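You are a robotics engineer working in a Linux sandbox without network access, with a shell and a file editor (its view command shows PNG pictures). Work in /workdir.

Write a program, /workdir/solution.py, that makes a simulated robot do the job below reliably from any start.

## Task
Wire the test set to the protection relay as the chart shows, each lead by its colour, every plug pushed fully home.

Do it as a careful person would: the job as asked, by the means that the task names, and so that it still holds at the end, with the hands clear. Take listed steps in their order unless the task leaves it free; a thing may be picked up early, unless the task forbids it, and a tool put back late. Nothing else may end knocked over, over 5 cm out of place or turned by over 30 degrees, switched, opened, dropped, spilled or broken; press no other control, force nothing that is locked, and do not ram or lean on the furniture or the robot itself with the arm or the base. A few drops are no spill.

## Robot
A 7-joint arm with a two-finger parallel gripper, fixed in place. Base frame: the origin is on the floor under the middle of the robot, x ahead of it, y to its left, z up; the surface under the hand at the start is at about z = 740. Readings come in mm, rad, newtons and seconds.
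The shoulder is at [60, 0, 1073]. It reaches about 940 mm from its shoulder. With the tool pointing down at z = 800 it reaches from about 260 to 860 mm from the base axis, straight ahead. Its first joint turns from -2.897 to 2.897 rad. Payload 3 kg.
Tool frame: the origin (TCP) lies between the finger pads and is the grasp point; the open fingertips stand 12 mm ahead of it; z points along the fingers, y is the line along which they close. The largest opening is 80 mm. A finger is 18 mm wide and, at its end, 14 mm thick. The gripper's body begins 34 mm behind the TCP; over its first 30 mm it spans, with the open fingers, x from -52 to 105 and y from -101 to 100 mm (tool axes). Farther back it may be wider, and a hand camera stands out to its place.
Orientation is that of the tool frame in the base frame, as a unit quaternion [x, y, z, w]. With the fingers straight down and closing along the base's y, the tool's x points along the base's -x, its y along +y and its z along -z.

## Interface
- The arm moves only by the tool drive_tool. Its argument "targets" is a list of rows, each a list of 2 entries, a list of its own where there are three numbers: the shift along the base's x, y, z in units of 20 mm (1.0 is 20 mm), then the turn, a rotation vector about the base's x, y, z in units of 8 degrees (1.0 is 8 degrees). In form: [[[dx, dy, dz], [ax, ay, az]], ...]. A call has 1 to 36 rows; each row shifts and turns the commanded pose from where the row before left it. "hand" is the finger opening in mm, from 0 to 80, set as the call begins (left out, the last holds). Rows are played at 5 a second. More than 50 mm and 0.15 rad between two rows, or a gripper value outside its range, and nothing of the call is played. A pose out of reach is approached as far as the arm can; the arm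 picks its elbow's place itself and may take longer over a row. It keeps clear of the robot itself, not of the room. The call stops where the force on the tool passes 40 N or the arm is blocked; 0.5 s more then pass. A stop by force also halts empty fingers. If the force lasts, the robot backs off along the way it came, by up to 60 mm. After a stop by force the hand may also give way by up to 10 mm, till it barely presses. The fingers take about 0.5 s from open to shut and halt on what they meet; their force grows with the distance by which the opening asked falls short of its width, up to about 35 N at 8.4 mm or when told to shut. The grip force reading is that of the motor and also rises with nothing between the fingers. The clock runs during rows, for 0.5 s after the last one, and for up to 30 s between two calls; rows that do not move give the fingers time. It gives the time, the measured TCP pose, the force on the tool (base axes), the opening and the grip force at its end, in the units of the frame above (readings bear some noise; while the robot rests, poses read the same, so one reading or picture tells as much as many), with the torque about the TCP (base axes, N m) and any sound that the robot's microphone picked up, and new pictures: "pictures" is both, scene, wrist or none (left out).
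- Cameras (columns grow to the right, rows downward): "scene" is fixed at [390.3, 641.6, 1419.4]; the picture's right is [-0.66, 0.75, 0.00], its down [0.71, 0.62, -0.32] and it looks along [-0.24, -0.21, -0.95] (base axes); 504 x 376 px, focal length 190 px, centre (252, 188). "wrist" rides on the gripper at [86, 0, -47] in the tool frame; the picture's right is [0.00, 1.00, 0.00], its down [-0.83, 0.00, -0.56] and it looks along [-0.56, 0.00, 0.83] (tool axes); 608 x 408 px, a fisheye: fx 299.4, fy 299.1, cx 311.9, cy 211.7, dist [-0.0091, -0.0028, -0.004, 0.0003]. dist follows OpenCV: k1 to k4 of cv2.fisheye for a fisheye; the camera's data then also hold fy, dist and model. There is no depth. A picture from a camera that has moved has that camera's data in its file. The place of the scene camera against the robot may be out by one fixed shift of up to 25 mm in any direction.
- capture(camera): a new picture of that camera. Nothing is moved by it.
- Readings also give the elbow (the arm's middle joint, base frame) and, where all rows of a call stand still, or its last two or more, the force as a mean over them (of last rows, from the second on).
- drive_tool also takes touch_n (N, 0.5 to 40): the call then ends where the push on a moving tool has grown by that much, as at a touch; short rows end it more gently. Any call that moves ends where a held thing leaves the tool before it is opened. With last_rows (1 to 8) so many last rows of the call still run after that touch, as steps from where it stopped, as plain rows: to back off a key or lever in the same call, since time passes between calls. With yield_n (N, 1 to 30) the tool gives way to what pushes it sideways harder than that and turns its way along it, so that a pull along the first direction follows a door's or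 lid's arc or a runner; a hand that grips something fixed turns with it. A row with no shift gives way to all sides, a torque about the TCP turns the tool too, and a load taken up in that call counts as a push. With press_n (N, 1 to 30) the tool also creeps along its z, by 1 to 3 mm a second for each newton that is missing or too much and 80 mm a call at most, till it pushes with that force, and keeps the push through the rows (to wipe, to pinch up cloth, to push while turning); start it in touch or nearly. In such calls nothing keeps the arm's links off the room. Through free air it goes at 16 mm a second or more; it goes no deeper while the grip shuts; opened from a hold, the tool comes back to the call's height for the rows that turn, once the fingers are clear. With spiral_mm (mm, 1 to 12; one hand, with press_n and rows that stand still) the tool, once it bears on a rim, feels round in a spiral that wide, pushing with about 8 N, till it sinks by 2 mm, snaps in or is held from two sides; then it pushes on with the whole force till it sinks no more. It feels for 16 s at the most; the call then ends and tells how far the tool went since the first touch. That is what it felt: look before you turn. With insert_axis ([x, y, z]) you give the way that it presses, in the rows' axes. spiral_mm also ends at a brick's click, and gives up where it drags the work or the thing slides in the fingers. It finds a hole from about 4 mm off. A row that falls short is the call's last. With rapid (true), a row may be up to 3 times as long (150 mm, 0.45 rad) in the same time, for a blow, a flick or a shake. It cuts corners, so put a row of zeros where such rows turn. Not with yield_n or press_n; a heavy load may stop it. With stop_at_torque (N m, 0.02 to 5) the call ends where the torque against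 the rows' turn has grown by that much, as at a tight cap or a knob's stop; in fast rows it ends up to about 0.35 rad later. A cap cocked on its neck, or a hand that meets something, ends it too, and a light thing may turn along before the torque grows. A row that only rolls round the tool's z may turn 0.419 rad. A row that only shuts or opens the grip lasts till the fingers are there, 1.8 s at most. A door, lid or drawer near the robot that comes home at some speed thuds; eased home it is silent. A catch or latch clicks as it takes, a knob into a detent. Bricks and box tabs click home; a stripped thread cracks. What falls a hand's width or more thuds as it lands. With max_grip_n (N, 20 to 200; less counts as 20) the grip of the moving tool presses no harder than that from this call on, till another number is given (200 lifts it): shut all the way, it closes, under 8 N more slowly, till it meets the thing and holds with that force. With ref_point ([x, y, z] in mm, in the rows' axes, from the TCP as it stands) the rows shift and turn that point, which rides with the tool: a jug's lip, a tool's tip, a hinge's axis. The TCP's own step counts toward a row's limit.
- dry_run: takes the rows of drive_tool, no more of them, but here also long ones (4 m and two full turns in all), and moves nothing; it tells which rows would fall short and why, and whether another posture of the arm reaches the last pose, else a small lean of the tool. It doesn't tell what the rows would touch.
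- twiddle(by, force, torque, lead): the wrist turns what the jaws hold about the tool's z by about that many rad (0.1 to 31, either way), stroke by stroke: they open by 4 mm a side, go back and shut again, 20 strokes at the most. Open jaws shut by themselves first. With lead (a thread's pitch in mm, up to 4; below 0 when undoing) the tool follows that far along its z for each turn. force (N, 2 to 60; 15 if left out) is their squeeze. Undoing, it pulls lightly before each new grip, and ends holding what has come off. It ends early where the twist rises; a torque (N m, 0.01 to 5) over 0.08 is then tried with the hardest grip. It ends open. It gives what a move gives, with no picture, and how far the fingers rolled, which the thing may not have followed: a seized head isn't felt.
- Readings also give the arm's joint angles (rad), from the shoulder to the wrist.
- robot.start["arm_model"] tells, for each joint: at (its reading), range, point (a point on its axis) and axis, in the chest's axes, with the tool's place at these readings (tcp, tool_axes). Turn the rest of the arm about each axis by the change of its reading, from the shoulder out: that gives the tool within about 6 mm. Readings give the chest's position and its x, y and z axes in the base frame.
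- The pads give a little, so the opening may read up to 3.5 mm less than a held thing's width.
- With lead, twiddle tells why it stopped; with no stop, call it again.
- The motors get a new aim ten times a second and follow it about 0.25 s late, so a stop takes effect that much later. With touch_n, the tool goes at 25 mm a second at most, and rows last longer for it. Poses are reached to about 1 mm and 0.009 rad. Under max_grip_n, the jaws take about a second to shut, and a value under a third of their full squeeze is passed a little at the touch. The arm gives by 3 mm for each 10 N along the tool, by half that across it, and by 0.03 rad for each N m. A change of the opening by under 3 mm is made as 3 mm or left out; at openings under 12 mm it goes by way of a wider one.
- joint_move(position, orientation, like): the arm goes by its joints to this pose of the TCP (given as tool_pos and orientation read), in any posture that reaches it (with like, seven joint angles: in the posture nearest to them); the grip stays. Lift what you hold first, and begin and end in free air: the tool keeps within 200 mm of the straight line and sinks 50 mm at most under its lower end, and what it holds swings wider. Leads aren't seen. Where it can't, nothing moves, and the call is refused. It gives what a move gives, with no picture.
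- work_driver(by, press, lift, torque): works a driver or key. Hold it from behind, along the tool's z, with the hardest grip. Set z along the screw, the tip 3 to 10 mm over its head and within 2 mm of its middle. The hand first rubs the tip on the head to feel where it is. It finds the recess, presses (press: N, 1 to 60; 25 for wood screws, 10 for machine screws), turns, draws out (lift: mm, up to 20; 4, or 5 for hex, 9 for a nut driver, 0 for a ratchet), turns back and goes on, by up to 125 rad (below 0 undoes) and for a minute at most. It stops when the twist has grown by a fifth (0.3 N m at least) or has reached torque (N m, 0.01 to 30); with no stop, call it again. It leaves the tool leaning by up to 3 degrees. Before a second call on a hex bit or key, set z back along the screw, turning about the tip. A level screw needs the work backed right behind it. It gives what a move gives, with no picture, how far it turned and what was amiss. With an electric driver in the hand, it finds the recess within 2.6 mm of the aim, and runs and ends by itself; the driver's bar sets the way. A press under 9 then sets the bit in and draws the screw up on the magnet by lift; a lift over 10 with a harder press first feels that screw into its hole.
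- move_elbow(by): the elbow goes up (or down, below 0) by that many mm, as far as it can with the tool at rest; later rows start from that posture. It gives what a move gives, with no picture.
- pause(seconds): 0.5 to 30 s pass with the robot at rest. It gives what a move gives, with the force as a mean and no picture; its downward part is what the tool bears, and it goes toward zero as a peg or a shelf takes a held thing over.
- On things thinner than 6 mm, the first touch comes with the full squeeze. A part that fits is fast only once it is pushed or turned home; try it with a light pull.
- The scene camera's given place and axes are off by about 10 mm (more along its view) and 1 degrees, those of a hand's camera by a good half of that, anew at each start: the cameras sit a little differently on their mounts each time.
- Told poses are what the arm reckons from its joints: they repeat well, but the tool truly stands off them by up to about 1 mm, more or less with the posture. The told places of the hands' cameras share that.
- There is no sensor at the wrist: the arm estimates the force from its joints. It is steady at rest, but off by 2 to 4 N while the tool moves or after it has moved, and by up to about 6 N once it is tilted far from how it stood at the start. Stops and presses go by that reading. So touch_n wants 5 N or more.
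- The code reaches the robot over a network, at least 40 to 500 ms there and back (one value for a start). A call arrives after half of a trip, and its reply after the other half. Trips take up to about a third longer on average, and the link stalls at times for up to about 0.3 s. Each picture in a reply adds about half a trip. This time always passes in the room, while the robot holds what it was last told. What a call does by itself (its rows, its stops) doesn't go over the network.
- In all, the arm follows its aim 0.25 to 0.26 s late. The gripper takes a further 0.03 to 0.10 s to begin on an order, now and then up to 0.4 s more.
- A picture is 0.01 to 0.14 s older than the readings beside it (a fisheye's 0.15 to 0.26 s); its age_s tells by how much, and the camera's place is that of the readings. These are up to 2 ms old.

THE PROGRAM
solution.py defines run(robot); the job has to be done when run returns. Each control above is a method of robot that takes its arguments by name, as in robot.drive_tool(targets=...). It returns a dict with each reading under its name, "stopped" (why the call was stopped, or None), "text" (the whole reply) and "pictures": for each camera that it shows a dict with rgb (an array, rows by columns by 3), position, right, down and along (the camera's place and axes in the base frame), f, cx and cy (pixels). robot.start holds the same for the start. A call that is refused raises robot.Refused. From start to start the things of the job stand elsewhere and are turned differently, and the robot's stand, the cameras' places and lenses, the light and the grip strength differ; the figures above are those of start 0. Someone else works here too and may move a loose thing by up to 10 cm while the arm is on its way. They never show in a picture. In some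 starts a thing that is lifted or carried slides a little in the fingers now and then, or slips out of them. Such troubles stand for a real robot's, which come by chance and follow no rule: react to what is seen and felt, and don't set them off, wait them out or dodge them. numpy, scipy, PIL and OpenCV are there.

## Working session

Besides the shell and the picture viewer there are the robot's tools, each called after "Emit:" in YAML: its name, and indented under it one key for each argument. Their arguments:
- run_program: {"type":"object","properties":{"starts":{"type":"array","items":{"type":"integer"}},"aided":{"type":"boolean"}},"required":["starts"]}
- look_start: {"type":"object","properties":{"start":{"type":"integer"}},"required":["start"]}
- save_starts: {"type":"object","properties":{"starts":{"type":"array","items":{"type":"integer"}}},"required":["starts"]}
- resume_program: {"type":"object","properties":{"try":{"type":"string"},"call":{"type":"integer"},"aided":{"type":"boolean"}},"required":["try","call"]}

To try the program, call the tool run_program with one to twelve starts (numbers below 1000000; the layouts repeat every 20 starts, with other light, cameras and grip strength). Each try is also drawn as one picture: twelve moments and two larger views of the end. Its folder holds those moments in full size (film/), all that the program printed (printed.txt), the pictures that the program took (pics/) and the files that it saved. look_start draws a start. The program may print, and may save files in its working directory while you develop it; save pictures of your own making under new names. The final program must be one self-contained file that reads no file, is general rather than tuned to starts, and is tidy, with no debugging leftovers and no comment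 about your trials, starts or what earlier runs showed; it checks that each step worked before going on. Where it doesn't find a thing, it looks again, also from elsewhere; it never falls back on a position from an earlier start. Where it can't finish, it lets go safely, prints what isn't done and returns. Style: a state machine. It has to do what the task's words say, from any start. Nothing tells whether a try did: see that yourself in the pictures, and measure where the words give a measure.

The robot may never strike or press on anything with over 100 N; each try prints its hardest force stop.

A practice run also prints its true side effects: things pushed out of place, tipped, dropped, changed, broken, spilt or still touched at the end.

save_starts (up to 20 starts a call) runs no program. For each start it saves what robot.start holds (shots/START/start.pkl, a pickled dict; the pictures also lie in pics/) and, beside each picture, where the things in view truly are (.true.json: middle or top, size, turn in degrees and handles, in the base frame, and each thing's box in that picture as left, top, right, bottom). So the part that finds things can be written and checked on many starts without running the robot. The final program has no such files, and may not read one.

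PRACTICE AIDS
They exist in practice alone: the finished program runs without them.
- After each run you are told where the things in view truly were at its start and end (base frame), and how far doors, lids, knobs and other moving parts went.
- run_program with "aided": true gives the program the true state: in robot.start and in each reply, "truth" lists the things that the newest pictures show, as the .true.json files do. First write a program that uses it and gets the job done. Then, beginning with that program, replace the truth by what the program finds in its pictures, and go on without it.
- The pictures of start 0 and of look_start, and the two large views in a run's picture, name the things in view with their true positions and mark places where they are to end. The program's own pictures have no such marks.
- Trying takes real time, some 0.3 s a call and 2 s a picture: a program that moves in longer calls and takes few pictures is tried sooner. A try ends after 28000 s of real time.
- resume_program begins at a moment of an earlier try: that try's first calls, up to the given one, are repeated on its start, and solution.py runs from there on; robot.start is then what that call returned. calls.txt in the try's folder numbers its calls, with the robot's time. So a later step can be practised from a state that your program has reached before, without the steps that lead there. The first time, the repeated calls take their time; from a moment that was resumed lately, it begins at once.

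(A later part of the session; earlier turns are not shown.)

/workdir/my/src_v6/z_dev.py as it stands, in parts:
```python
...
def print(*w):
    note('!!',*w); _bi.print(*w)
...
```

View /workdir/my/t.png

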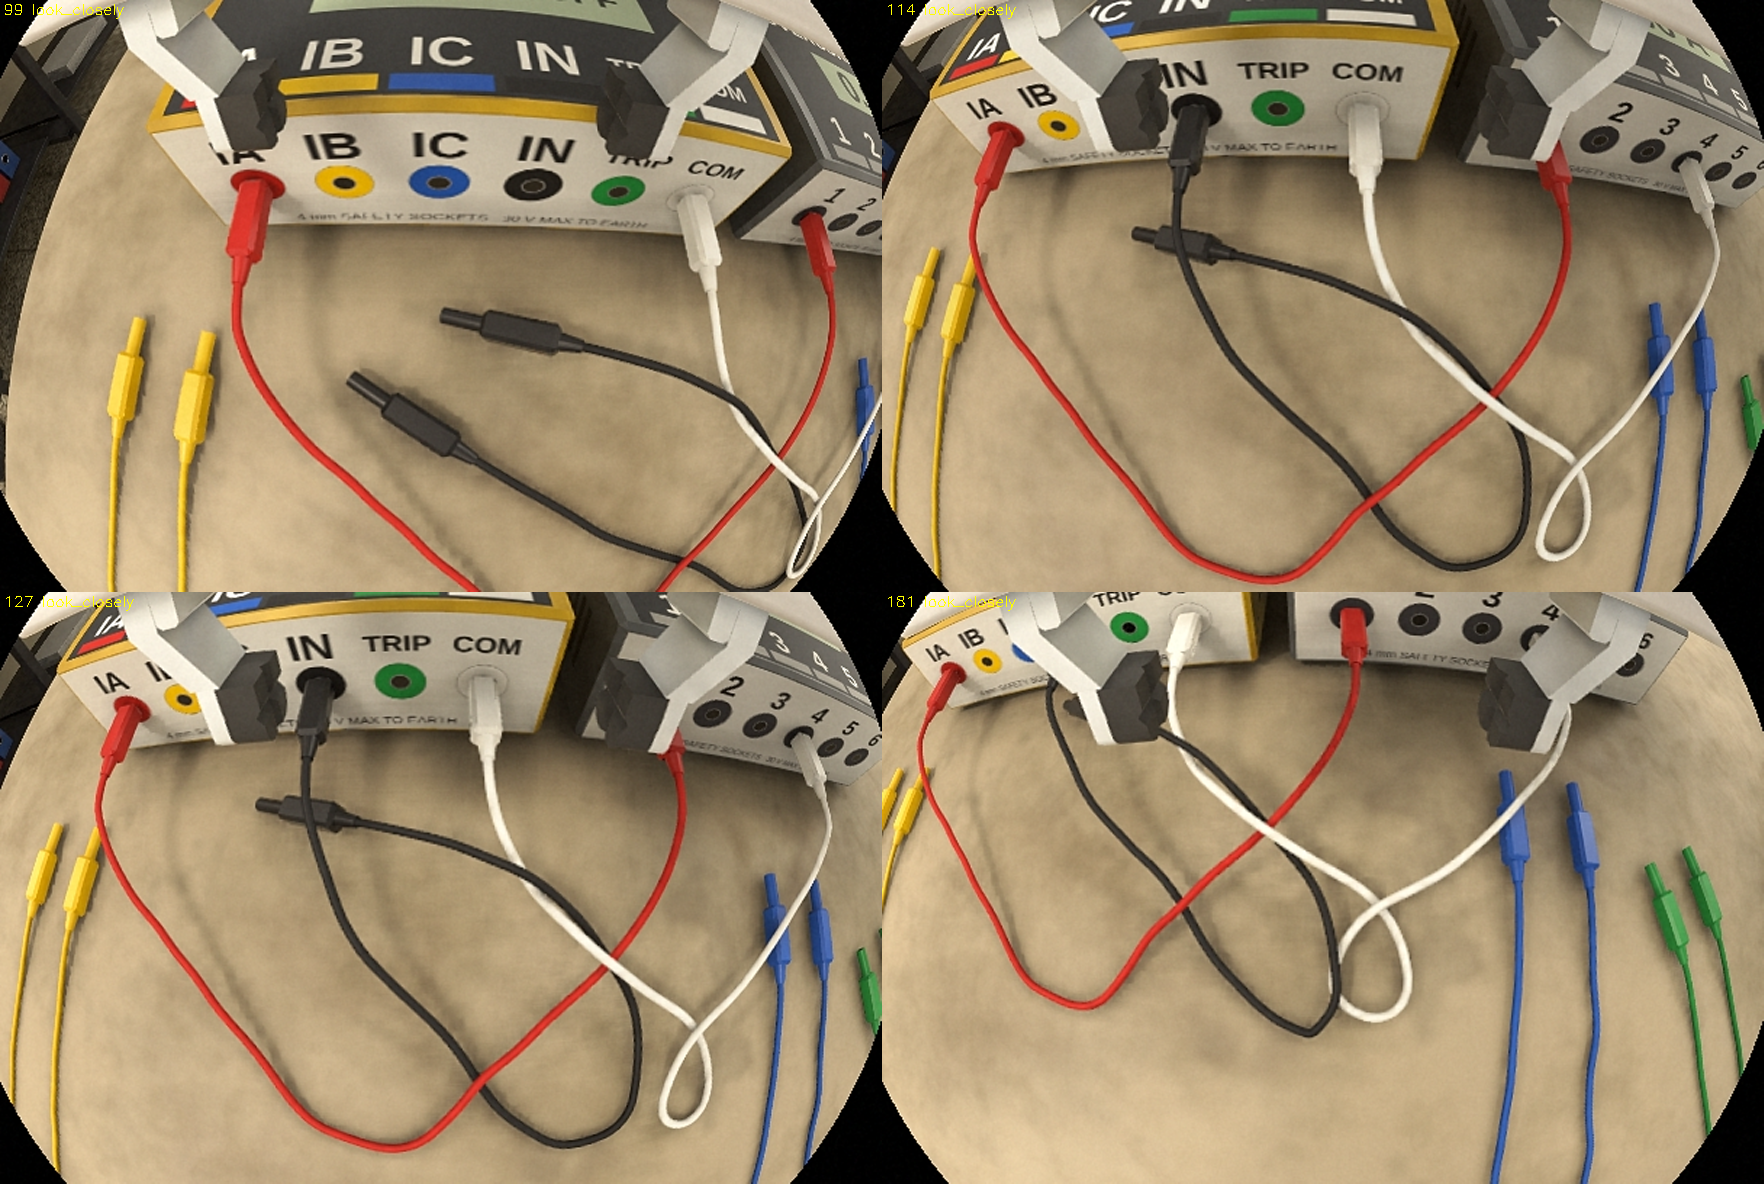

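```bash
cd /workdir && for s in 40 41 52 53 56 58; do echo "== $s"; grep -B9 -A3 "did not go home" runs/017_start$s/notes.txt | grep -vE "\] (grasp|carry|insert|put_down|look_closely|let_go|survey|choose)$" | cut -c1-200; done; cat src/f_plan.py
```

```text
== 40
[194 720s] green (4, 1) [-144.9 -224.5  -39.8] yaw 24 pitch -0 match 0.92 along -10.0 skew 0 tilt 12.0 gap 20 cost 0.4 pull 0
[196 728s] short 0.3 gap 19.8 [-0.4, 2.7, -0.2]
[197 729s] shut 11.4
[199 739s] gap 11.4 [-2.1, 1.7, -1.1]
[206 760s] touch [-18.   -0.   -0.7] end [-10.1   0.1  -2.4] snap False gap 11.7 [-22.3, -16.7, 10.2]
[206 760s] !! green lead: the plug did not go home
[207 761s] to [-160. -230.  -39.] 0
[208 770s] left [ 0.  0. 25.] 11.4 [-1.2, 2.3, 0.9]
== 41
[200 800s] blue (2, 1) [-177.4 -136.2  -38.7] yaw -2 pitch -0 match 0.92 along -13.0 skew 25 tilt 12.0 gap 31 cost 5.0 pull 0
[202 808s] short 0.5 gap 31.0 [-1.7, 0.1, 3.4]
[203 810s] shut 11.5
[205 822s] gap 11.5 [-1.1, -0.1, 0.6]
[212 844s] touch [-17.9  -0.7   0.3] end [-0.9 -0.  -1. ] snap False gap 11.5 [-30.8, 6.1, 5.0]
[212 844s] !! blue lead: the plug did not go home
[213 846s] to [-190. -150.  -39.] 0
[214 857s] left [-1.  1. 24.] 11.5 [-0.7, 0.3, 1.1]
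== 52
[245 860s] yellow (1, 1) [-124.3  294.9  -38.8] yaw 35 pitch -1 match 0.87 along -10.0 skew 0 tilt 12.0 gap 20 cost 0.5 pull 0
[247 867s] short 1.3 gap 19.8 [-0.6, 0.3, 1.4]
[248 868s] shut 11.5
[250 904s] high True [ -69. -122.   49.] [0.6, -0.5, 1.8]
[251 906s] gap 11.5 [0.8, 0.0, 2.4]
[258 926s] touch [-18.5   0.   -0.2] end [-12.5  -1.1  -3.2] snap False gap 11.5 [-15.5, 23.9, 10.5]
[258 926s] !! yellow lead: the plug did not go home
[259 927s] to [-130.  290.  -39.] 0
[261 951s] left [-1.  1. 24.] 11.5 [0.1, 1.8, 1.5]
--
[330 1185s] blue (2, 0) [-158.4 -129.4  -39.1] yaw 47 pitch 0 match 0.93 along -10.0 skew 0 tilt 12.0 gap 20 cost 1.4 pull 26
[332 1192s] short 0.8 gap 20.2 [0.4, 0.6, 1.1]
[333 1194s] shut 11.8
[336 1226s] high True [-73. 161.  52.] [0.2, -0.1, 1.9]
[337 1228s] gap 11.5 [-1.4, -0.1, 1.1]
[344 1246s] touch [-18.3  -0.6  -0.3] end [-2.1 -0.9 -1.2] snap False gap 11.5 [-21.1, 22.4, 9.5]
[344 1246s] !! blue lead: the plug did not go home
[345 1248s] to [-160. -150.  -39.] 0
[346 1266s] left [ 1. -0. 25.] 11.5 [-0.4, -0.2, 2.3]
== 53
[275 1019s] green (4, 0) [ -75.1 -287.4  -40.8] yaw 1 pitch -4 match 0.89 along -13.0 skew 0 tilt 12.0 gap 20 cost 0.5 pull 0
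[277 1026s] short 0.3 gap 19.5 [-0.6, 1.9, 2.4]
[278 1028s] shut 11.5
[280 1062s] high True [-60.  86.  51.] [0.1, 1.1, 1.8]
[281 1065s] gap 11.5 [0.4, 0.9, 2.8]
[288 1097s] touch [-17.1  -0.   -0.2] end [-10.3   5.7  -9.1] snap False gap 11.8 [-21.3, -21.8, -3.0]
[288 1097s] !! green lead: the plug did not go home
[289 1098s] to [-100. -290.  -39.] 0
[291 1121s] left [ 1.  1. 25.] 11.7 [0.5, 1.8, 2.5]
== 56
[227 879s] yellow (1, 1) [-84.5 291.1 -40.5] yaw 20 pitch -0 match 0.86 along -10.0 skew 0 tilt 12.0 gap 20 cost 0.3 pull 0
[229 886s] short 0.4 gap 19.6 [1.0, -1.3, 2.2]
[230 888s] shut 11.5
[232 924s] high True [ -75. -125.   50.] [1.1, -0.1, 1.1]
[233 927s] gap 11.5 [1.2, -1.7, 1.8]
[240 947s] touch [-19.4   0.7   0.3] end [-3.7 -0.3 -0.7] snap False gap 11.5 [-29.5, 3.3, 10.9]
[240 947s] !! yellow lead: the plug did not go home
[241 949s] to [-100.  290.  -39.] 0
[243 972s] left [ 1.  0. 24.] 11.5 [1.4, -1.0, 1.1]
== 58
[54 186s] white (5, 0) [-40.4  17.7 -37. ] yaw -34 pitch 1 match 0.90 along -10.0 skew 16 tilt 12.0 gap 26 cost 1.4 pull 0
[56 193s] short 0.9 gap 26.4 [-0.3, 1.0, 0.8]
[57 194s] shut 11.5
[59 203s] gap 11.5 [-1.6, -0.7, 1.4]
[65 217s] touch [-11.8   0.2  -1.1] end [-11.    0.3  -0.1] snap False gap 11.5 [-19.9, -18.4, 7.5]
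[65 217s] !! white lead: the plug did not go home
[66 218s] to [-90.  90. -39.] 0
[67 226s] left [-0.  0. 24.] 11.5 [0.4, 0.8, 1.3]
--
[291 996s] green (4, 0) [ -68.  -315.8  -39.2] yaw -5 pitch -0 match 0.92 along -10.0 skew 0 tilt 12.0 gap 20 cost 0.2 pull 0
[293 1003s] short 1.8 gap 20.1 [-0.1, -0.1, 2.5]
[294 1004s] shut 11.5
[296 1040s] high True [-67.  86.  50.] [-0.7, 0.2, 1.2]
[297 1042s] gap 11.5 [-1.3, -0.3, 1.3]
[304 1062s] touch [-17.9  -0.1  -0.1] end [-8.8  0.  -2.2] snap False gap 11.5 [-21.7, -20.6, 9.5]
[304 1062s] !! green lead: the plug did not go home
[305 1064s] to [-100. -310.  -39.] 0
[307 1087s] left [-2.  1. 25.] 11.5 [-0.8, 0.8, 0.5]


# ---------------------------------------------------------------- the order of the leads

def ramp(value, zero, one):
    return np.clip((value - zero) / (one - zero), 0.0, 1.0)


def blocked_by(home, points):
    """How much (0 to 1) a seated plug keeps the hand's wide body from coming down to these points."""
    ahead, left, _ = np.moveaxis((points - home.centre) @ home.axes, -1, 0)
    return ramp(ahead, -65.0, -30.0) * ramp(np.abs(left), 120.0, 95.0)


class Drape:
    """How a wired lead lies: straight out of both plugs, then in a V with its tip toward the robot."""
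    STIFF, LEG = 25.0, 192.0

    def __init__(self, homes, middle):
        self.homes, self.middle = homes, middle
        right, left = sorted((middle.local(home.at(PLUG_TAIL - self.STIFF))[:2] for home in homes), key=lambda p: p[1])
        depth = np.sqrt(max(self.LEG ** 2 - np.sum((left - right) ** 2) / 4, 0.0))
        tip = (left + right) / 2 - [depth, 0.0]
        self.line = np.concatenate([np.linspace(right, tip, 24), np.linspace(tip, left, 24)])

    def hindrance(self, points):
        """How much it is in the way of taking plugs at these points: round them, over them or beside the hand."""
        places = self.middle.local(points)[:, :2]
        enclosed = places[:, 0] > np.interp(places[:, 1], self.line[:, 1], self.line[:, 0], np.inf, np.inf)
        return (enclosed + ramp(cdist(places, self.line).min(1), 36.0, 16.0)
                + np.max([blocked_by(home, points) for home in self.homes], 0))


def next_lead(loose, drapes, wired, covered):
    """The first lead of the order that leaves none of the loose ones under many wired ones.

    covered[a, b]: lead b lies on lead a.
    """
    leads = sorted({plug.colour for plug in loose})
    points = np.array([plug.at(-8.0) for plug in loose])
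    owners = np.equal.outer([plug.colour for plug in loose], leads)
    hinders = np.array([drape.hindrance(points) for drape in drapes]) @ owners
    ranks = np.array(list(permutations(range(len(leads)))))
    before = ranks[:, :, None] < ranks[:, None, :]
    burdens = (before * hinders[leads]).sum(1) + hinders[wired].sum(0)
    costs = (burdens ** 2).sum(1) + 5.0 * (before * covered[np.ix_(leads, leads)]).sum((1, 2))
    note([COLOURS[leads[i]] for i in ranks[costs.argmin()].argsort()], burdens[costs.argmin()].round(1), np.argwhere(covered).tolist())
    return leads[ranks[costs.argmin()].argmin()]


def second_trouble(first, home, second):
    """What seating a lead's first plug at home does to its second, which follows part of the way."""
    point = second.at(-8.0) + 0.3 * ((home.centre - first.centre) @ home.axes[:, 0]) * home.axes[:, 0]
    ahead, left, _ = (point - home.centre) @ home.axes
    swept_over = left * ((second.centre - first.centre) @ home.axes[:, 1]) < 0
    swung_round = ramp(abs(left), 150.0, 280.0) * ramp(ahead, -100.0, -50.0)
    return (2.5 * ramp(abs(left), 50.0, 20.0) + 2.0 * swept_over + 0.013 * abs(left)
            + 3.0 * (blocked_by(home, point) + swung_round))
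```

```bash
cd /workdir && grep -h -E "\] (touch|force)" runs/017_start*/notes.txt | sed 's/^\[[^]]*\] //' | python3 -c "
import sys,re,numpy as np
f=None;rows=[]
for l in sys.stdin:
    if l.startswith('force'): f=float(l.split()[1]); continue
    if l.startswith('touch_'): continue
    n=[float(x) for x in re.findall(r'-?\d+\.?\d*',l)]
    rows.append((f or 0,*n[:6],'True' in l)); f=None
a=np.array(rows); print(len(a))
for F in sorted(set(a[:,0])):
    b=a[a[:,0]==F]; print(F,len(b),'snap',b[:,7].sum(),'first depth',np.percentile(b[:,1],[0,25,50,75,100]).round(1),'end',np.percentile(b[:,4],[0,25,50,75,100]).round(1))
print(a[a[:,1]<-14])
"; grep -h -E "\] \([0-5], [01]\) " runs/017_start*/notes.txt | awk '{print $5}' | sort -n | awk '{a[NR]=$1} END{print a[1],a[int(NR*.05)],a[int(NR*.5)],a[int(NR*.95)],a[NR]}'; grep -h -E "\] [01] \[" runs/017_start*/notes.txt | cut -d']' -f2- | awk '{printf "%s ;", $0}'
```

```text
151
0.0 24 snap 16.0 first depth [-19.4 -18.1 -17.9 -17.  -11.8] end [-12.5  -2.5  -0.4   0.7   1.6]
17.0 68 snap 68.0 first depth [-17.6 -10.2  -5.   -4.2  -2.5] end [-6.8 -0.2  0.4  0.7  3.1]
23.0 51 snap 51.0 first depth [-20.7 -11.4 -10.8 -10.   -3.4] end [-8.4 -0.   0.6  1.   1.9]
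27.0 6 snap 6.0 first depth [-18.1 -17.2 -14.  -12.2 -10.1] end [-2.7 -0.2  0.1  0.5  0.7]
30.0 2 snap 2.0 first depth [-18.9 -17.2 -15.4 -13.6 -11.9] end [0.9 2.2 3.4 4.6 5.9]
[[ 27.  -15.5   0.2  -0.2  -2.7   0.4  -0.2   1. ]
 [  0.  -18.   -0.   -0.7 -10.1   0.1  -2.4   0. ]
 [  0.  -16.7   0.6   0.7  -0.5   0.7   1.2   1. ]
 [  0.  -17.9  -0.7   0.3  -0.9  -0.   -1.    0. ]
 [ 17.  -16.4   0.   -0.2   0.7  -0.3  -0.1   1. ]
 [  0.  -18.   -0.3   0.8  -0.3  -0.3   1.6   1. ]
 [ 23.  -17.8  -0.4  -0.2  -0.4  -0.6   0.6   1. ]
 [ 23.  -17.9   0.4   0.2  -0.2  -1.    0.5   1. ]
 [  0.  -17.4   0.4  -0.6   0.1  -0.   -0.2   1. ]
 [  0.  -16.1   0.6   0.    0.9   0.2   0.2   1. ]
 [ 17.  -17.6  -0.4  -0.3   0.5   0.6   0.2   1. ]
 [ 27.  -17.7   0.1  -0.5   0.6  -0.7  -0.7   1. ]
 [  0.  -17.6   0.6  -0.6  -0.2  -0.4  -1.7   1. ]
 [ 23.  -20.7   0.4   0.2  -8.4   0.3   0.9   1. ]
 [  0.  -17.2   0.3   0.1   0.5  -0.    0.4   1. ]
 [  0.  -18.5   0.   -0.2 -12.5  -1.1  -3.2   0. ]
 [  0.  -18.3  -0.6  -0.3  -2.1  -0.9  -1.2   0. ]
 [  0.  -17.3  -0.1   0.1   0.8  -0.7   0.1   1. ]
 [ 17.  -17.3   0.7   0.5   2.6  -0.8   8.5   1. ]
 [  0.  -18.    0.4  -0.5  -0.4  -0.   -0.1   1. ]
 [ 17.  -17.    0.4  -0.9   1.3   0.2  -0.6   1. ]
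 [  0.  -17.1  -0.   -0.2 -10.3   5.7  -9.1   0. ]
 [ 30.  -18.9   0.6  -0.4   5.9  -0.1  -3.    1. ]
 [  0.  -16.2   0.1   0.2   0.7   0.6   0.3   1. ]
 [  0.  -17.9  -1.2   0.2   1.6   0.3  -0.2   1. ]
 [  0.  -19.4   0.7   0.3  -3.7  -0.3  -0.7   0. ]
 [  0.  -19.3  -0.4   0.2  -0.5   0.3  -1.5   1. ]
 [ 23.  -17.2  -0.1  -0.7   1.1  -0.3  -0.2   1. ]
 [ 23.  -18.6  -0.2  -0.5   0.2   0.8   1.8   1. ]
 [  0.  -19.3  -0.7  -1.2  -0.5  -0.2   1.    1. ]
 [  0.  -15.4   0.   -0.1   0.8   0.4  -0.    1. ]
 [  0.  -17.9  -0.1  -0.1  -8.8   0.   -2.2   0. ]
 [  0.  -18.8   0.7  -0.3   0.5   0.   -1.3   1. ]
 [  0.  -16.2  -0.2  -0.5   0.9   0.8  -0.1   1. ]
 [  0.  -17.9   0.5  -0.3   1.2  -0.4  -1.6   1. ]
 [ 27.  -18.1   0.1  -0.2  -0.2   0.4   0.6   1. ]]
-1.9 -1.3 -0.2 0.9 3.0
 0 [-0.5  1.   0. ] -0.1 ; 1 [0. 0. 0.] -0.1 ; 0 [ 0.5 -0.5  0. ] 0.1 ; 1 [0. 0. 0.] 0.1 ; 0 [ 2.  -0.5  0. ] 0.0 ; 1 [ 5.5 -6.5  0. ] 0.2 ; 1 [ 2.5 -5.   0. ] 0.2 ; 0 [-0.  -0.5  0. ] 0.0 ; 1 [0.5 0.5 0. ] 0.0 ; 0 [-0.5 -0.5  0. ] 0.1 ; 1 [ 0.5 -0.   0. ] 0.1 ; 0 [0. 0. 0.] 0.0 ; 1 [0. 0. 0.] -0.1 ; 0 [0.  0.5 0. ] -0.1 ; 1 [-1.  1.  0.] 0.0 ; 0 [0. 0. 0.] 0.1 ; 1 [0. 0. 0.] 0.1 ; 0 [0.5 0.  0. ] 0.1 ; 1 [0. 0. 0.] 0.0 ; 0 [0.5 0.  0. ] 0.1 ; 1 [0. 0. 0.] 0.0 ; 0 [0.  0.5 0. ] -0.1 ; 1 [0. 0. 0.] -0.1 ; 0 [ 0.5 -0.   0. ] 0.0 ; 1 [-0.  -0.5  0. ] -0.1 ; 0 [ 0.5 -0.   0. ] 0.0 ; 1 [0. 0. 0.] -0.1 ; 0 [0. 1. 0.] -0.2 ; 1 [ 0.5 -0.   0. ] 0.0 ; 0 [0.5 0.  0. ] 0.0 ; 1 [0.  0.5 0. ] 0.1 ; 0 [0.5 0.  0. ] -0.1 ; 1 [0.  0.5 0. ] 0.0 ; 0 [-0.5  0.   0. ] 0.1 ; 1 [-0.5  0.5  0. ] 0.0 ; 0 [0. 0. 0.] 0.0 ; 1 [-0. -1.  0.] 0.1 ; 0 [-0.5 -0.   0. ] 0.1 ; 1 [0. 0. 0.] 0.1 ;
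```

```bash
cd /workdir && ls runs; for r in 013 015 017; do echo $r $(cat runs/${r}_*/notes.txt | grep -c "did not go home") $(cat runs/${r}_*/notes.txt | grep -c "\] touch \[") $(cat runs/${r}_*/notes.txt | grep -cE "\] touch \[ ?-(1[4-9]|2)"); done; grep -l "held" my/*.py; cat src/d_plugs.py
```

```text
002_start1
003_start1
004_start1
005_start1
006_start0
006_start2
006_start4
006_start6
007_start4
008_start12
008_start13
008_start17
008_start18
008_start4
008_start6
008_start7
008_start9
009_start0
009_start1
009_start2
009_start4
010_start2
011_start2
012_start0
012_start1
012_start2
012_start4
013_start10
013_start11
013_start12
013_start13
013_start14
013_start15
013_start3
013_start5
013_start6
013_start7
013_start8
013_start9
014_start14
014_start15
014_start6
014_start9
015_start23
015_start25
015_start26
015_start27
015_start28
015_start29
015_start30
015_start32
015_start34
015_start35
015_start36
015_start39
016_start32
017_start40
017_start41
017_start42
017_start44
017_start46
017_start47
017_start52
017_start53
017_start55
017_start56
017_start58
017_start59
013 52 171 91
015 2 147 48
017 8 151 39
my/e5.py
my/sol_009.py

# ---------------------------------------------------------------- finding plugs and cords

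BARE, HIDDEN, UNCLEAR = range(len(COLOURS), len(COLOURS) + 3)   # pixel labels beside the leads' colours

# A plug along its axis, from its middle: round shroud, chamfered square body, conical tail.
PLUG_TIP, PLUG_SHOULDER, PLUG_REAR, PLUG_TAIL = 31.5, 11.5, -20.2, -31.5
PLUG_HALF = 6.0
CORD_RADIUS = 2.0


def prism(*sections):
    return np.array([[s, y, z] for s, outline in sections for y, z in outline])


def circle(radius):
    return radius * heading(np.arange(0.0, 360.0, 30.0))[:, :2]


def octagon(half, chamfer=2.0):
    return [p for a, b in product((-1, 1), (-1, 1))
            for p in ((a * half, b * (half - chamfer)), (a * (half - chamfer), b * half))]


PLUG_PARTS = (
    prism((PLUG_TIP, circle(3.8)), (PLUG_SHOULDER, circle(3.8))),
    prism((PLUG_SHOULDER, octagon(PLUG_HALF)), (PLUG_REAR + 1, octagon(PLUG_HALF)), (PLUG_REAR, octagon(PLUG_HALF - 1))),
    prism((PLUG_REAR, circle(4.4)), (PLUG_TAIL, circle(2.6))),
    prism((PLUG_TAIL, circle(CORD_RADIUS)), (PLUG_TAIL - 9, circle(CORD_RADIUS))),
)


@dataclass
class Plug:
    colour: int
    centre: np.ndarray
    yaw: float
    pitch: float = 0.0
    match: float = 0.0
    twin: object = None     # the lead's other plug, whose colour is no evidence against this one

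    @cached_property
    def axes(self):
        return frame(self.yaw, self.pitch)

    def at(self, along):
        return self.centre + np.multiply.outer(along, self.axes[:, 0])

    def parts(self):
        axes = self.axes
        return [self.centre + part @ axes.T for part in PLUG_PARTS]

    def distance(self, points, cord=0.0):
        """How far the points are from the plug and this length of its cord, taken as a bar as thick as its body."""
        along = np.clip((points - self.centre) @ self.axes[:, 0], PLUG_TAIL + 6 - cord, PLUG_TIP - 6)
        return np.linalg.norm(points - self.at(along), axis=-1) - PLUG_HALF


def outline_distance(view, parts, pixels):
    """Pixel distance outside (below 0: inside) the outline of convex parts, each given by its corners."""
    nearest = np.full(len(pixels), np.inf)
    for part in parts:
        corners = view.project(part)
        corners = corners[cv2.convexHull(corners.astype(np.float32), returnPoints=False)[:, 0]]
        edges = np.roll(corners, -1, 0) - corners
        normals = edges[:, ::-1] * [1, -1] / (np.linalg.norm(edges, axis=1, keepdims=True) + 1e-9)
        nearest = np.minimum(nearest, (pixels @ normals.T - (corners * normals).sum(1)).max(1))
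    return nearest


def paint(mask, view, corners, value=1):
    """Fill the outline of a convex thing; its edges are sampled because the lens bends them."""
    share = np.linspace(0, 1, 9)[:, None]
    for a, b, c in combinations(corners, 3):
        rim = np.concatenate([a + share * (b - a), b + share * (c - b), c + share * (a - c)])
        cv2.fillPoly(mask, [np.round(view.project(rim)).astype(np.int32)], value)


def finger_parts(gap):
    """The pads and the links behind them, in the tool's frame, with a margin."""
    parts = []
    for side in (-1, 1):
        inner = gap / 2 - 1.5
        parts.append(grid([-10, 10.5], [side * inner, side * (inner + 17)], [-13, 13.5]))
        parts.append(np.concatenate([grid([-12, 12], [side * (inner + 8), side * (inner + 18)], [-2]),
                                     grid([-14, 14], [side * (inner + 12), side * (inner + 42)], [-36])]))
    return parts


def label_pixels(view, cases, tool, gap):
    """Give each pixel the colour of the lead that it shows, or BARE (bench), HIDDEN (hand, cases) or UNCLEAR."""
    height, width = view.rgb.shape[:2]
    hidden = (~view.within(grid(range(height), range(width))[:, ::-1])).reshape(height, width).astype(np.uint8)
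    position, axes = tool
    for part in finger_parts(gap) + [grid([-20, 22], [-105, 105], [-33, -40])]:
        paint(hidden, view, position + part @ axes.T)
    for case in cases:
        paint(hidden, view, case.corners(1.0))
    paint(hidden, view, np.array([case.at(ahead, 0.0, 4.0 - SOCKET_HEIGHT)
                                  for case in cases for ahead in (8.0, CASE_DEPTH)]))
    seen = hidden == 0

    level = np.log(cv2.GaussianBlur(view.rgb, (0, 0), 0.5) + 6)
    shade = level - np.median(level[seen], 0) if seen.any() else level
    for tolerance in (0.55, 0.3):
        cast = shade - shade.mean(-1, keepdims=True)
        bench = (seen & (np.abs(cast).max(-1) < 0.06) & (np.abs(shade.mean(-1)) < tolerance)).astype(np.float32)
        weight = smooth(bench)[..., None]
        shade = level - smooth(level * bench[..., None]) / np.maximum(weight, 1e-12)

    red, green, blue = np.moveaxis(shade, -1, 0)
    light, cool = shade.mean(-1), blue - red
    tests = {"yellow": (np.minimum(red, green) - blue > 0.42) & (light > -0.9),
             "red": red - green > 0.5,
             "green": (green - red > 0.42) & (green - blue > 0.08),
             "blue": (cool > 0.72) & (blue - green > 0.2)}
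    off_fringe = cv2.dilate(np.any(list(tests.values()), 0).astype(np.uint8), np.ones((5, 5))) == 0
    tests = {"white": off_fringe & (light > 0.0) & (cool > 0.07) & (cool + 0.3 * light > 0.17),
             "black": off_fringe & (light < -0.22) & (np.clip(5 * cool, -0.1, 0.8) - light > 1.0), **tests}
    near_plain = cv2.dilate((tests["white"] | tests["black"]).astype(np.uint8), np.ones((7, 7))) > 0
    labels = np.full((height, width), BARE, np.uint8)
    labels[np.where(off_fringe, cool > 0.14, near_plain | ((cool > 0.14) & (light > 0.05)))] = UNCLEAR
    for colour, test in tests.items():
        labels[test] = COLOURS.index(colour)
    labels[~seen] = HIDDEN
    return labels


def smooth(image):
    """A blur that is mostly local but reaches far where there is nothing near."""
    small = cv2.resize(image, None, fx=0.25, fy=0.25, interpolation=cv2.INTER_AREA)
    small = cv2.GaussianBlur(small, (0, 0), 3) + 0.01 * cv2.GaussianBlur(small, (0, 0), 25)
    return cv2.resize(small, image.shape[1::-1])


def labels_at(view, points):
    """The labels of the pixels that show these points."""
    pixels = np.round(view.project(points)).astype(int)
    inside = view.within(pixels)
    pixels = np.where(inside[..., None], pixels, 0)
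    return np.where(inside, view.labels[pixels[..., 1], pixels[..., 0]], HIDDEN)


def steep_labels(views, points):
    """labels_at for each view, but for each point only from the three nearest views that see it steeply."""
    ways = np.stack([view.position - points for view in views])
    distances = np.linalg.norm(ways, axis=-1)
    votes = np.where(ways[..., 2] > 0.6 * distances, np.stack([labels_at(view, points) for view in views]), HIDDEN)
    ranks = np.where(votes == HIDDEN, np.inf, distances).argsort(0).argsort(0)
    return np.where(ranks < 3, votes, HIDDEN)


def evidence_round(view, plug, margin):
    """The pixels on and round a plug that show bench or its colour, and which of them show its colour."""
    parts = plug.parts()
    corners = view.project(np.concatenate(parts))
    scale = view.focal[0] / np.linalg.norm(plug.centre - view.position)
    stride = max(1, int(scale / 1.3))
    low = np.maximum(corners.min(0) - margin * scale, 0).astype(int)
    high = np.minimum(corners.max(0) + margin * scale, view.labels.shape[::-1]).astype(int)
    pixels = grid(range(low[0], high[0], stride), range(low[1], high[1], stride))
    distance = outline_distance(view, parts, pixels) / scale
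    labels = view.labels[tuple(pixels[:, ::-1].astype(int).T)]
    known = (distance < margin) & ((labels == plug.colour) | (labels == BARE))
    if plug.twin is not None and plug.twin.distance(plug.centre) < 70:
        known &= (distance < 0) | (outline_distance(view, plug.twin.parts(), pixels) > 2.0 * scale)
    share_seen = known[distance < 0].mean() if (distance < 0).any() else 0.0
    return pixels[known], (labels == plug.colour)[known].astype(float), scale, share_seen


def fit_plug(views, guess, moves, stiffness):
    """Fit a plug's outline to the views. moves: the allowed changes of (x, y, z, yaw, pitch), one a row.

    How far its colour bleeds over the outline is fitted too, or that would be taken for nearness.
    """
    def moved(x):
        change = x[:-1] @ moves
        return replace(guess, centre=guess.centre + change[:3], yaw=guess.yaw + change[3], pitch=guess.pitch + change[4])

    def misfit(x, evidence, blur):
        parts = moved(x).parts()
        errors = [np.clip(0.5 - (outline_distance(view, parts, pixels) - x[-1]) / (blur * scale), 0, 1) - own
                  for view, (pixels, own, scale, _) in zip(views, evidence)]
        return np.concatenate(errors + [x * [*stiffness, 2.0]])

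    x = np.zeros(len(moves) + 1)
    for margin, blur in ((6.0, 4.0), (3.0, 1.5)):
        evidence = [evidence_round(view, moved(x), margin) for view in views]
        step = least_squares(lambda dx: misfit(x + dx - 1, evidence, blur), np.ones(len(x)),
                             diff_step=0.05, xtol=0.01, ftol=1e-3, max_nfev=15)
        x = x + step.x - 1
    plug = moved(x)
    plug.match = outline_match(views, plug)
    return plug


def outline_match(views, plug):
    """The overlap (0 to 1) of a plug's outline with its colour, lessened where little of it is seen."""
    both = either = 0.0
    shares = []
    for view in views:
        pixels, own, scale, share_seen = evidence_round(view, plug, 3.0)
        inside = outline_distance(view, plug.parts(), pixels) < 0
        both += (inside * own).sum()
        either += np.maximum(inside, own).sum()
        shares.append(share_seen)
    return both / max(either, 1.0) * min(1.0, max(shares) / 0.6)


def plug_pattern():
    """Places (along, across) on a plug seen from above, just to its left, just to its right and before its tip."""
    places = grid(np.arange(-42.0, 41.0, 2.0), np.arange(-11.0, 11.1, 2.0))
    along, across = places[:, 0], np.abs(places[:, 1])
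    radius = np.select([along > PLUG_SHOULDER, along > PLUG_REAR, along > PLUG_TAIL], [3.8, PLUG_HALF, 3.3], CORD_RADIUS)
    beside = (across > radius + 2.5) & (across < radius + 7) & (along < PLUG_TIP)
    return (places[(across < radius) & (along < PLUG_TIP)], places[beside & (places[:, 1] > 0)],
            places[beside & (places[:, 1] < 0)], places[(along > PLUG_TIP + 3) & (across < 6)])


def plug_guesses(views, colour, region, cell=2.0):
    """Poses at which a plug of this colour may lie. region: a 2-d array of points at a lying plug's height.

    One free side is enough, as the lead's other plug may lie against the other.
    """
    votes = steep_labels(views, region)
    bare = (votes == BARE).any(0)
    own = (votes == colour).any(0) & ~bare
    density = cv2.GaussianBlur(own.astype(np.float32), (0, 0), 5 / cell)
    cores = (density > 0.4) & (density == cv2.dilate(density, np.ones((9, 9))))
    filled, own = np.pad(own + 0.5 * (~own & ~bare), 40), np.pad(own, 40)
    yaws = np.arange(0.0, 360.0, 7.5)
    turns = np.stack([heading(yaws)[:, :2], heading(yaws + 90)[:, :2]], 1)
    on, *round_about = [np.round(places @ turns / cell).astype(int) + 40 for places in plug_pattern()]
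    shifts = grid(range(-9, 10), range(-9, 10)).astype(int)
    row_way = bearing(region[1, 0] - region[0, 0])

    def mean_over(image, cells, offsets):
        return image[cells[:, None, None, 0] + offsets[..., 0], cells[:, None, None, 1] + offsets[..., 1]].mean(-1)

    guesses = []
    for core in np.argwhere(cores)[np.argsort(-density[cores])[:8]]:
        cells = np.clip(core + shifts, 0, np.array(region.shape[:2]) - 1)
        cells = cells[~bare[cells[:, 0], cells[:, 1]]]
        left, right, before = (mean_over(own, cells, offsets) for offsets in round_about)
        score = mean_over(filled, cells, on) - 0.7 * np.minimum(left, right) - 0.15 * np.maximum(left, right) - 0.15 * before
        points = region[cells[:, 0], cells[:, 1]]
        for _ in range(2):
            best, turn = np.unravel_index(score.argmax(), score.shape)
            if score[best, turn] > 0.55:
                guesses.append(Plug(colour, points[best], wrap(row_way + yaws[turn]), match=score[best, turn]))
                score[guesses[-1].distance(points[:, None] - 4.0 * heading(row_way + yaws)) < 4] = 0
    return distinct(guesses)


def distinct(plugs):
    kept = []
    for plug in sorted(plugs, key=lambda p: -p.match):
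        if all(other.distance(plug.at(-4.0)) > 2 for other in kept):
            kept.append(plug)
    return kept


def settle_plug(views, guess, twin, most=2):
    """The best fit of a lying plug near the guess, pointing either way, to the most nearest views."""
    guess = replace(guess, twin=twin, match=0.0)
    views = sorted((v for v in views if evidence_round(v, guess, 1.0)[3] > 0.3),
                   key=lambda v: np.linalg.norm(v.position - guess.centre))[:most]
    if not views:
        return guess
    turned = replace(guess, centre=guess.at(PLUG_SHOULDER + PLUG_REAR), yaw=wrap(guess.yaw + 180), pitch=-guess.pitch)
    free = [0, 1, 2, 3, 4] if len(views) > 1 else [0, 1, 3]
    stiffness = np.array([0.02, 0.02, 0.5, 0.02, 0.4])[free]
    return max((fit_plug(views, g, np.eye(5)[free], stiffness) for g in (guess, turned)), key=lambda p: p.match)


def find_plugs(views, colour, region, count):
    """Up to count plugs of this colour that lie in the region, on the bench or else on a heap of cords."""
    found = []
    for lift in (0.0, 10.0, 20.0):
        guesses = [guess for guess in plug_guesses(views, colour, region + lift * UP)
                   if all(plug.distance(guess.at(-4.0)) > 3 for plug in found)][:4]
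        for guess in guesses:
            others = [other for other in found + guesses if guess.distance(other.at(-4.0)) > 2 and count == 2]
            plug = settle_plug(views, guess, min(others, key=lambda other: guess.distance(other.centre), default=None))
            if plug.match > 0.62 and plug.centre[2] < region[0, 0, 2] + 30:
                found = distinct(found + [plug])
        if len(found) >= count:
            break
    return found[:count]


CORD_STEP = 5.0


def trace_cord(views, plug, bench, length):
    """Points CORD_STEP apart along the cord that leaves a plug, as far as it can be followed."""
    penalties = []
    for view in views:
        own = (view.labels == plug.colour).astype(np.uint8)
        off = cv2.distanceTransform(1 - own, cv2.DIST_L2, 3)
        depth = cv2.distanceTransform(own, cv2.DIST_L2, 3)
        penalty = np.minimum(0.3 + 0.4 * off, np.where(view.labels == BARE, 2.0, 0.8))
        penalties.append(np.where(own, 0.3 - 0.15 * np.minimum(depth, 2.0), penalty).astype(np.float32) - 0.8)
    turns, climbs = grid([-27, -16, -7, 0, 7, 16, 27], [-2.5, 0, 2.5]).T
    paths, yaws, costs = plug.at(np.array([[PLUG_TAIL]])), np.array([plug.yaw + 180.0]), np.zeros(1)
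    for _ in range(int(length / CORD_STEP)):
        yaw = yaws[:, None] + turns
        tips = paths[:, -1:] + CORD_STEP * heading(yaw) + np.outer(climbs, UP)
        tips[..., 2] = np.maximum(tips[..., 2], bench + CORD_RADIUS)
        cost = costs[:, None] + (turns / 27) ** 2 * 0.7 + 0.06 * np.abs(climbs) + 0.006 * (tips[..., 2] - bench)
        for view, penalty in zip(views, penalties):
            cost += view.sample(penalty, tips)
        if paths.shape[1] > 4:
            retraced = np.linalg.norm(tips[:, :, None] - paths[:, None, :-4], axis=-1).min(-1) < 3.5
            cost += 2.0 * retraced
        order = np.argsort(cost.ravel())
        states = np.column_stack([tips.reshape(-1, 3) / [1.5, 1.5, 2.5], yaw.ravel() / 10]).round()[order]
        keep = order[np.sort(np.unique(states, axis=0, return_index=True)[1])[:120]]
        paths = np.concatenate([paths[keep // len(turns)], tips.reshape(-1, 1, 3)[keep]], 1)
        yaws, costs = yaw.ravel()[keep], cost.ravel()[keep]
    seen = np.flatnonzero(np.any([labels_at(view, paths[0]) == plug.colour for view in views], 0))
    seen = np.append(0, seen)
    breaks = np.flatnonzero(np.diff(seen) * CORD_STEP > 70)
    return paths[0, :seen[breaks[0] if len(breaks) else -1] + 1]


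def covers(views, colour, cord):
    """{colour of a lead that lies over this cord: how far along the cord it first does}."""
    along = np.arange(0.0, CORD_STEP * (len(cord) - 1), 1.0)
    points = np.stack([np.interp(along, CORD_STEP * np.arange(len(cord)), axis) for axis in cord.T], 1)
    round_about = np.concatenate([radius * heading(np.arange(0.0, 360.0, 15.0)) for radius in (3.5, 6.0)])
    votes = np.stack([labels_at(view, points) for view in views])
    distances = np.stack([np.linalg.norm(points - view.position, axis=1) for view in views])
    nearest = np.where(votes == HIDDEN, np.inf, distances).argmin(0)
    labels = votes[nearest, np.arange(len(points))]
    # Black and white are not told next to a strong colour, so a gap in them proves nothing.
    covered = (labels != colour) & (labels < BARE if COLOURS[colour] in ("black", "white") else labels != HIDDEN)
    found = {}
    for i in np.flatnonzero(covered[1:] & covered[:-1]):
        others = labels_at(views[nearest[i]], points[i] + round_about)
        others = others[(others != colour) & (others < BARE)]
        if len(others) >= 3:
            found.setdefault(int(np.bincount(others).argmax()), along[i])
    return found
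```

```bash
cd /workdir && cat src/a_head.py src/b_view.py; cat my/lib.py
```

```text
"""Wire a current injection test set to a protection relay as its hook-up chart shows.

Lengths are in mm and angles in degrees, in the robot's base frame, unless said otherwise.
Only the hand camera is used; its true place on the hand is measured at the start.
"""
from dataclasses import dataclass, replace
from functools import cached_property
from itertools import combinations, permutations, product

import cv2
import numpy as np
from scipy.optimize import least_squares
from scipy.spatial.distance import cdist
from scipy.spatial.transform import Rotation

# The leads, in the order of the test set's sockets and of the chart's rows.
COLOURS = ("red", "yellow", "blue", "black", "green", "white")

# The two instruments have the same case, with a row of six sockets in its upright front.
BENCH_Z = 740.0
SOCKET_HEIGHT = 45.0
SOCKET_PITCH = 38.0
RING_RADIUS = 11.8
HOLE_RADIUS = 4.4
CASE_HALF_WIDTH = 128.0
CASE_DEPTH = 150.0
CASE_HEIGHT = 90.0

# The free part of the bench, from the middle between the two rows of sockets.
WORK_DEPTH = 355.0
WORK_HALF_WIDTH = 430.0
RACK_CORNER = (-135.0, -415.0)      # (ahead, left) of the spare leads' rack, which the hand stays out of

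UP = np.array([0.0, 0.0, 1.0])


# ---------------------------------------------------------------- geometry

def heading(yaw):
    """The level unit vector at this angle from the base's x."""
    a = np.radians(yaw)
    return np.stack([np.cos(a), np.sin(a), np.zeros_like(a)], -1)


def bearing(v):
    return float(np.degrees(np.arctan2(v[1], v[0])))


def wrap(angle):
    return (angle + 180.0) % 360.0 - 180.0


def frame(yaw, pitch=0.0):
    """Axes (ahead, left, up) as columns; a positive pitch raises the first."""
    return Rotation.from_euler("ZY", [yaw, -pitch], degrees=True).as_matrix()


def hand_axes(yaw, tilt):
    """Tool axes: fingers down and leaning by tilt toward yaw, the camera behind them."""
    return frame(yaw, tilt) * [-1.0, 1.0, -1.0]


def grid(*axes):
    return np.stack(np.meshgrid(*axes, indexing="ij"), -1).reshape(-1, len(axes)).astype(float)


@dataclass
class Case:
    """An instrument: the middle of its row of sockets and the way that plugs go in."""
    centre: np.ndarray
    yaw: float

    @cached_property
    def axes(self):
        return frame(self.yaw)

    def at(self, ahead, left, up):
        return self.centre + np.stack(np.broadcast_arrays(ahead, left, up), -1) @ self.axes.T

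    def socket(self, index):
        return self.at(0.0, (2.5 - index) * SOCKET_PITCH, 0.0)

    def local(self, points):
        return (points - self.centre) @ self.axes

    def corners(self, margin=0.0):
        half = CASE_HALF_WIDTH + margin
        return self.at(*grid([-margin, CASE_DEPTH + margin], [-half, half],
                             [4.0 - SOCKET_HEIGHT - margin, CASE_HEIGHT - SOCKET_HEIGHT + margin]).T)

    def distance(self, points):
        """How far the points are from the case."""
        p = self.local(points)
        out = np.stack([np.abs(p[..., 0] - CASE_DEPTH / 2) - CASE_DEPTH / 2, np.abs(p[..., 1]) - CASE_HALF_WIDTH,
                        p[..., 2] - (CASE_HEIGHT - SOCKET_HEIGHT)], -1)
        return np.linalg.norm(np.maximum(out, 0.0), axis=-1) + np.minimum(out.max(-1), 0.0)


def between(one, other):
    """The frame in the middle between two cases' rows of sockets."""
    return Case((one.centre + other.centre) / 2, one.yaw + wrap(other.yaw - one.yaw) / 2)

# ---------------------------------------------------------------- the hand camera

class View:
    """One picture of the fisheye hand camera. mount is the camera's shift and turn from its told place."""

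    def __init__(self, picture, mount):
        self.rgb = np.asarray(picture["rgb"], np.float32)
        self.focal = np.array([picture["f"], picture["fy"]])
        self.middle = np.array([picture["cx"], picture["cy"]])
        self.distortion = picture["dist"]
        self.told_position = np.asarray(picture["position"], float)
        self.told_axes = Rotation.from_matrix(np.array([picture[k] for k in ("right", "down", "along")]).T).as_matrix()
        self.remount(mount)

    def remount(self, mount):
        self.position = self.told_position + self.told_axes @ mount[:3]
        self.axes = self.told_axes @ Rotation.from_rotvec(mount[3:], degrees=True).as_matrix()

    def stretch(self, angle):
        k, a = self.distortion, angle * angle
        return 1 + a * (k[0] + a * (k[1] + a * (k[2] + a * k[3])))

    def project(self, points):
        q = (points - self.position) @ self.axes
        radius = np.hypot(q[..., 0], q[..., 1]) + 1e-9
        angle = np.arctan2(radius, q[..., 2])
        return q[..., :2] * (angle * self.stretch(np.minimum(angle, 1.4)) / radius)[..., None] * self.focal + self.middle

    def rays(self, pixels):
        m = (np.asarray(pixels, float) - self.middle) / self.focal
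        bent = np.linalg.norm(m, axis=-1, keepdims=True) + 1e-9
        angle = bent
        for _ in range(4):
            angle = bent / self.stretch(angle)
        return np.concatenate([m * np.sin(angle) / bent, np.cos(angle)], -1) @ self.axes.T

    def on_level(self, pixels, z):
        """Where the pixels' rays come down to the height z."""
        rays = self.rays(pixels)
        return self.position + rays * (z - self.position[2]) / np.minimum(rays[..., 2:], -1e-3)

    def within(self, pixels):
        """Which pixels lie in the lit part of the picture."""
        size = np.array(self.rgb.shape[1::-1])
        return (np.all((pixels > 1) & (pixels < size - 2), -1)
                & (np.linalg.norm(pixels - self.middle, axis=-1) < 1.0 * self.focal[0]))

    def sample(self, image, points):
        """The values of a picture-sized array at points in space (a 2-d array of them)."""
        uv = self.project(points).astype(np.float32)
        return cv2.remap(image, uv[..., 0], uv[..., 1], cv2.INTER_LINEAR)

    @cached_property
    def hues(self):
        """Masks of the four saturated lead colours, which hold under any of the room's lights."""
        hue, saturation, value = np.moveaxis(cv2.cvtColor(self.rgb, cv2.COLOR_RGB2HSV), -1, 0)
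        lit = value > 30
        return {"red": lit & (saturation > 0.55) & ((hue < 17) | (hue > 335)),
                "yellow": lit & (saturation > 0.62) & (hue > 33) & (hue < 68),
                "green": lit & (saturation > 0.38) & (hue > 95) & (hue < 170),
                "blue": lit & (saturation > 0.40) & (hue > 195) & (hue < 250)}


def blob_centres(mask, smallest, largest):
    _, _, stats, centres = cv2.connectedComponentsWithStats(mask.astype(np.uint8))
    area = stats[1:, cv2.CC_STAT_AREA]
    return centres[1:][(area >= smallest) & (area <= largest)]

import sys,pickle,time,glob,json,os
for f in sorted(glob.glob('/workdir/src/[a-h]_*.py')):
    exec(compile(open(f).read(),f,'exec'))
def tile(ims,cols,out='/workdir/my/t.png',sc=1):
    ims=[np.clip(i,0,255).astype(np.uint8) for i in ims]
    ims=[cv2.cvtColor(i,cv2.COLOR_GRAY2RGB) if i.ndim==2 else i for i in ims]
    if sc!=1: ims=[cv2.resize(i,None,fx=sc,fy=sc,interpolation=cv2.INTER_CUBIC if sc>1 else cv2.INTER_AREA) for i in ims]
    H=max(i.shape[0] for i in ims);W=max(i.shape[1] for i in ims)
    o=np.zeros(((len(ims)+cols-1)//cols*H,cols*W,3),np.uint8)
    for k,i in enumerate(ims): o[k//cols*H:k//cols*H+i.shape[0],k%cols*W:k%cols*W+i.shape[1]]=i
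    cv2.imwrite(out,o[:,:,::-1])
DATA=[f'/workdir/runs/006_start{s}' for s in (0,2)]+sorted(glob.glob('/workdir/runs/008_*'))
def data(d): return pickle.load(open(d+'/data.pkl','rb'))
CAM=np.array([86.3,0,-47.3])
PAL=np.array([[255,0,0],[255,230,0],[0,60,255],[0,0,0],[0,200,0],[255,255,255],[150,130,100],[120,0,120],[255,120,255]])
def tool_of(v):
    A=np.array([[0,1,0],[-.8268,0,-.5625],[-.5625,0,.8268]]).T
    R=v.told_axes@A.T; return v.told_position-R@CAM,R
def calls(run): return sorted(int(os.path.basename(f)[:4]) for f in glob.glob(f'/workdir/runs/{run}/rec/*.pkl'))
def rec(run,c): return pickle.load(open(f'/workdir/runs/{run}/rec/{c:04d}.pkl','rb'))
def rview(run,c,ref=None):
    d=rec(run,c); e=rec(run,ref) if ref else d
    v=View(d['r']['pictures']['wrist'],e['mount']); cases=[Case(*x) for x in e['cases']]
    v.labels=label_pixels(v,cases,(np.array(d['r']['tool_pos']),Rotation.from_quat(d['r']['orientation']).as_matrix()),d['r']['finger_gap'])
    v.d=e; v.cases=cases; v.bench=e['bench']; v.call=c
    return v
def mid_of(cases):
    one,other=cases; return Case((one.centre+other.centre)/2, one.yaw+wrap(other.yaw-one.yaw)/2)
def reg(v,centre,ahead,left):
    a,l=np.meshgrid(np.arange(*ahead,2.0),np.arange(*left,2.0),indexing='ij')
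    return Case(centre,mid_of(v.cases).yaw).at(a,l,v.bench+6-centre[2])
def episodes(run):
    "lists of calls: survey views followed by the close view"
    out=[];cur=[]
    for c in calls(run):
        s=rec(run,c)['state']
        if s=='survey': cur.append(c)
        elif s=='look_closely': out.append(cur+[c]); cur=[]
        else: cur=[]
    return out
SOCK={(c,0):c for c in range(6)}; SOCK.update({(c,1):t for c,t in enumerate([0,2,4,1,5,3])})
```

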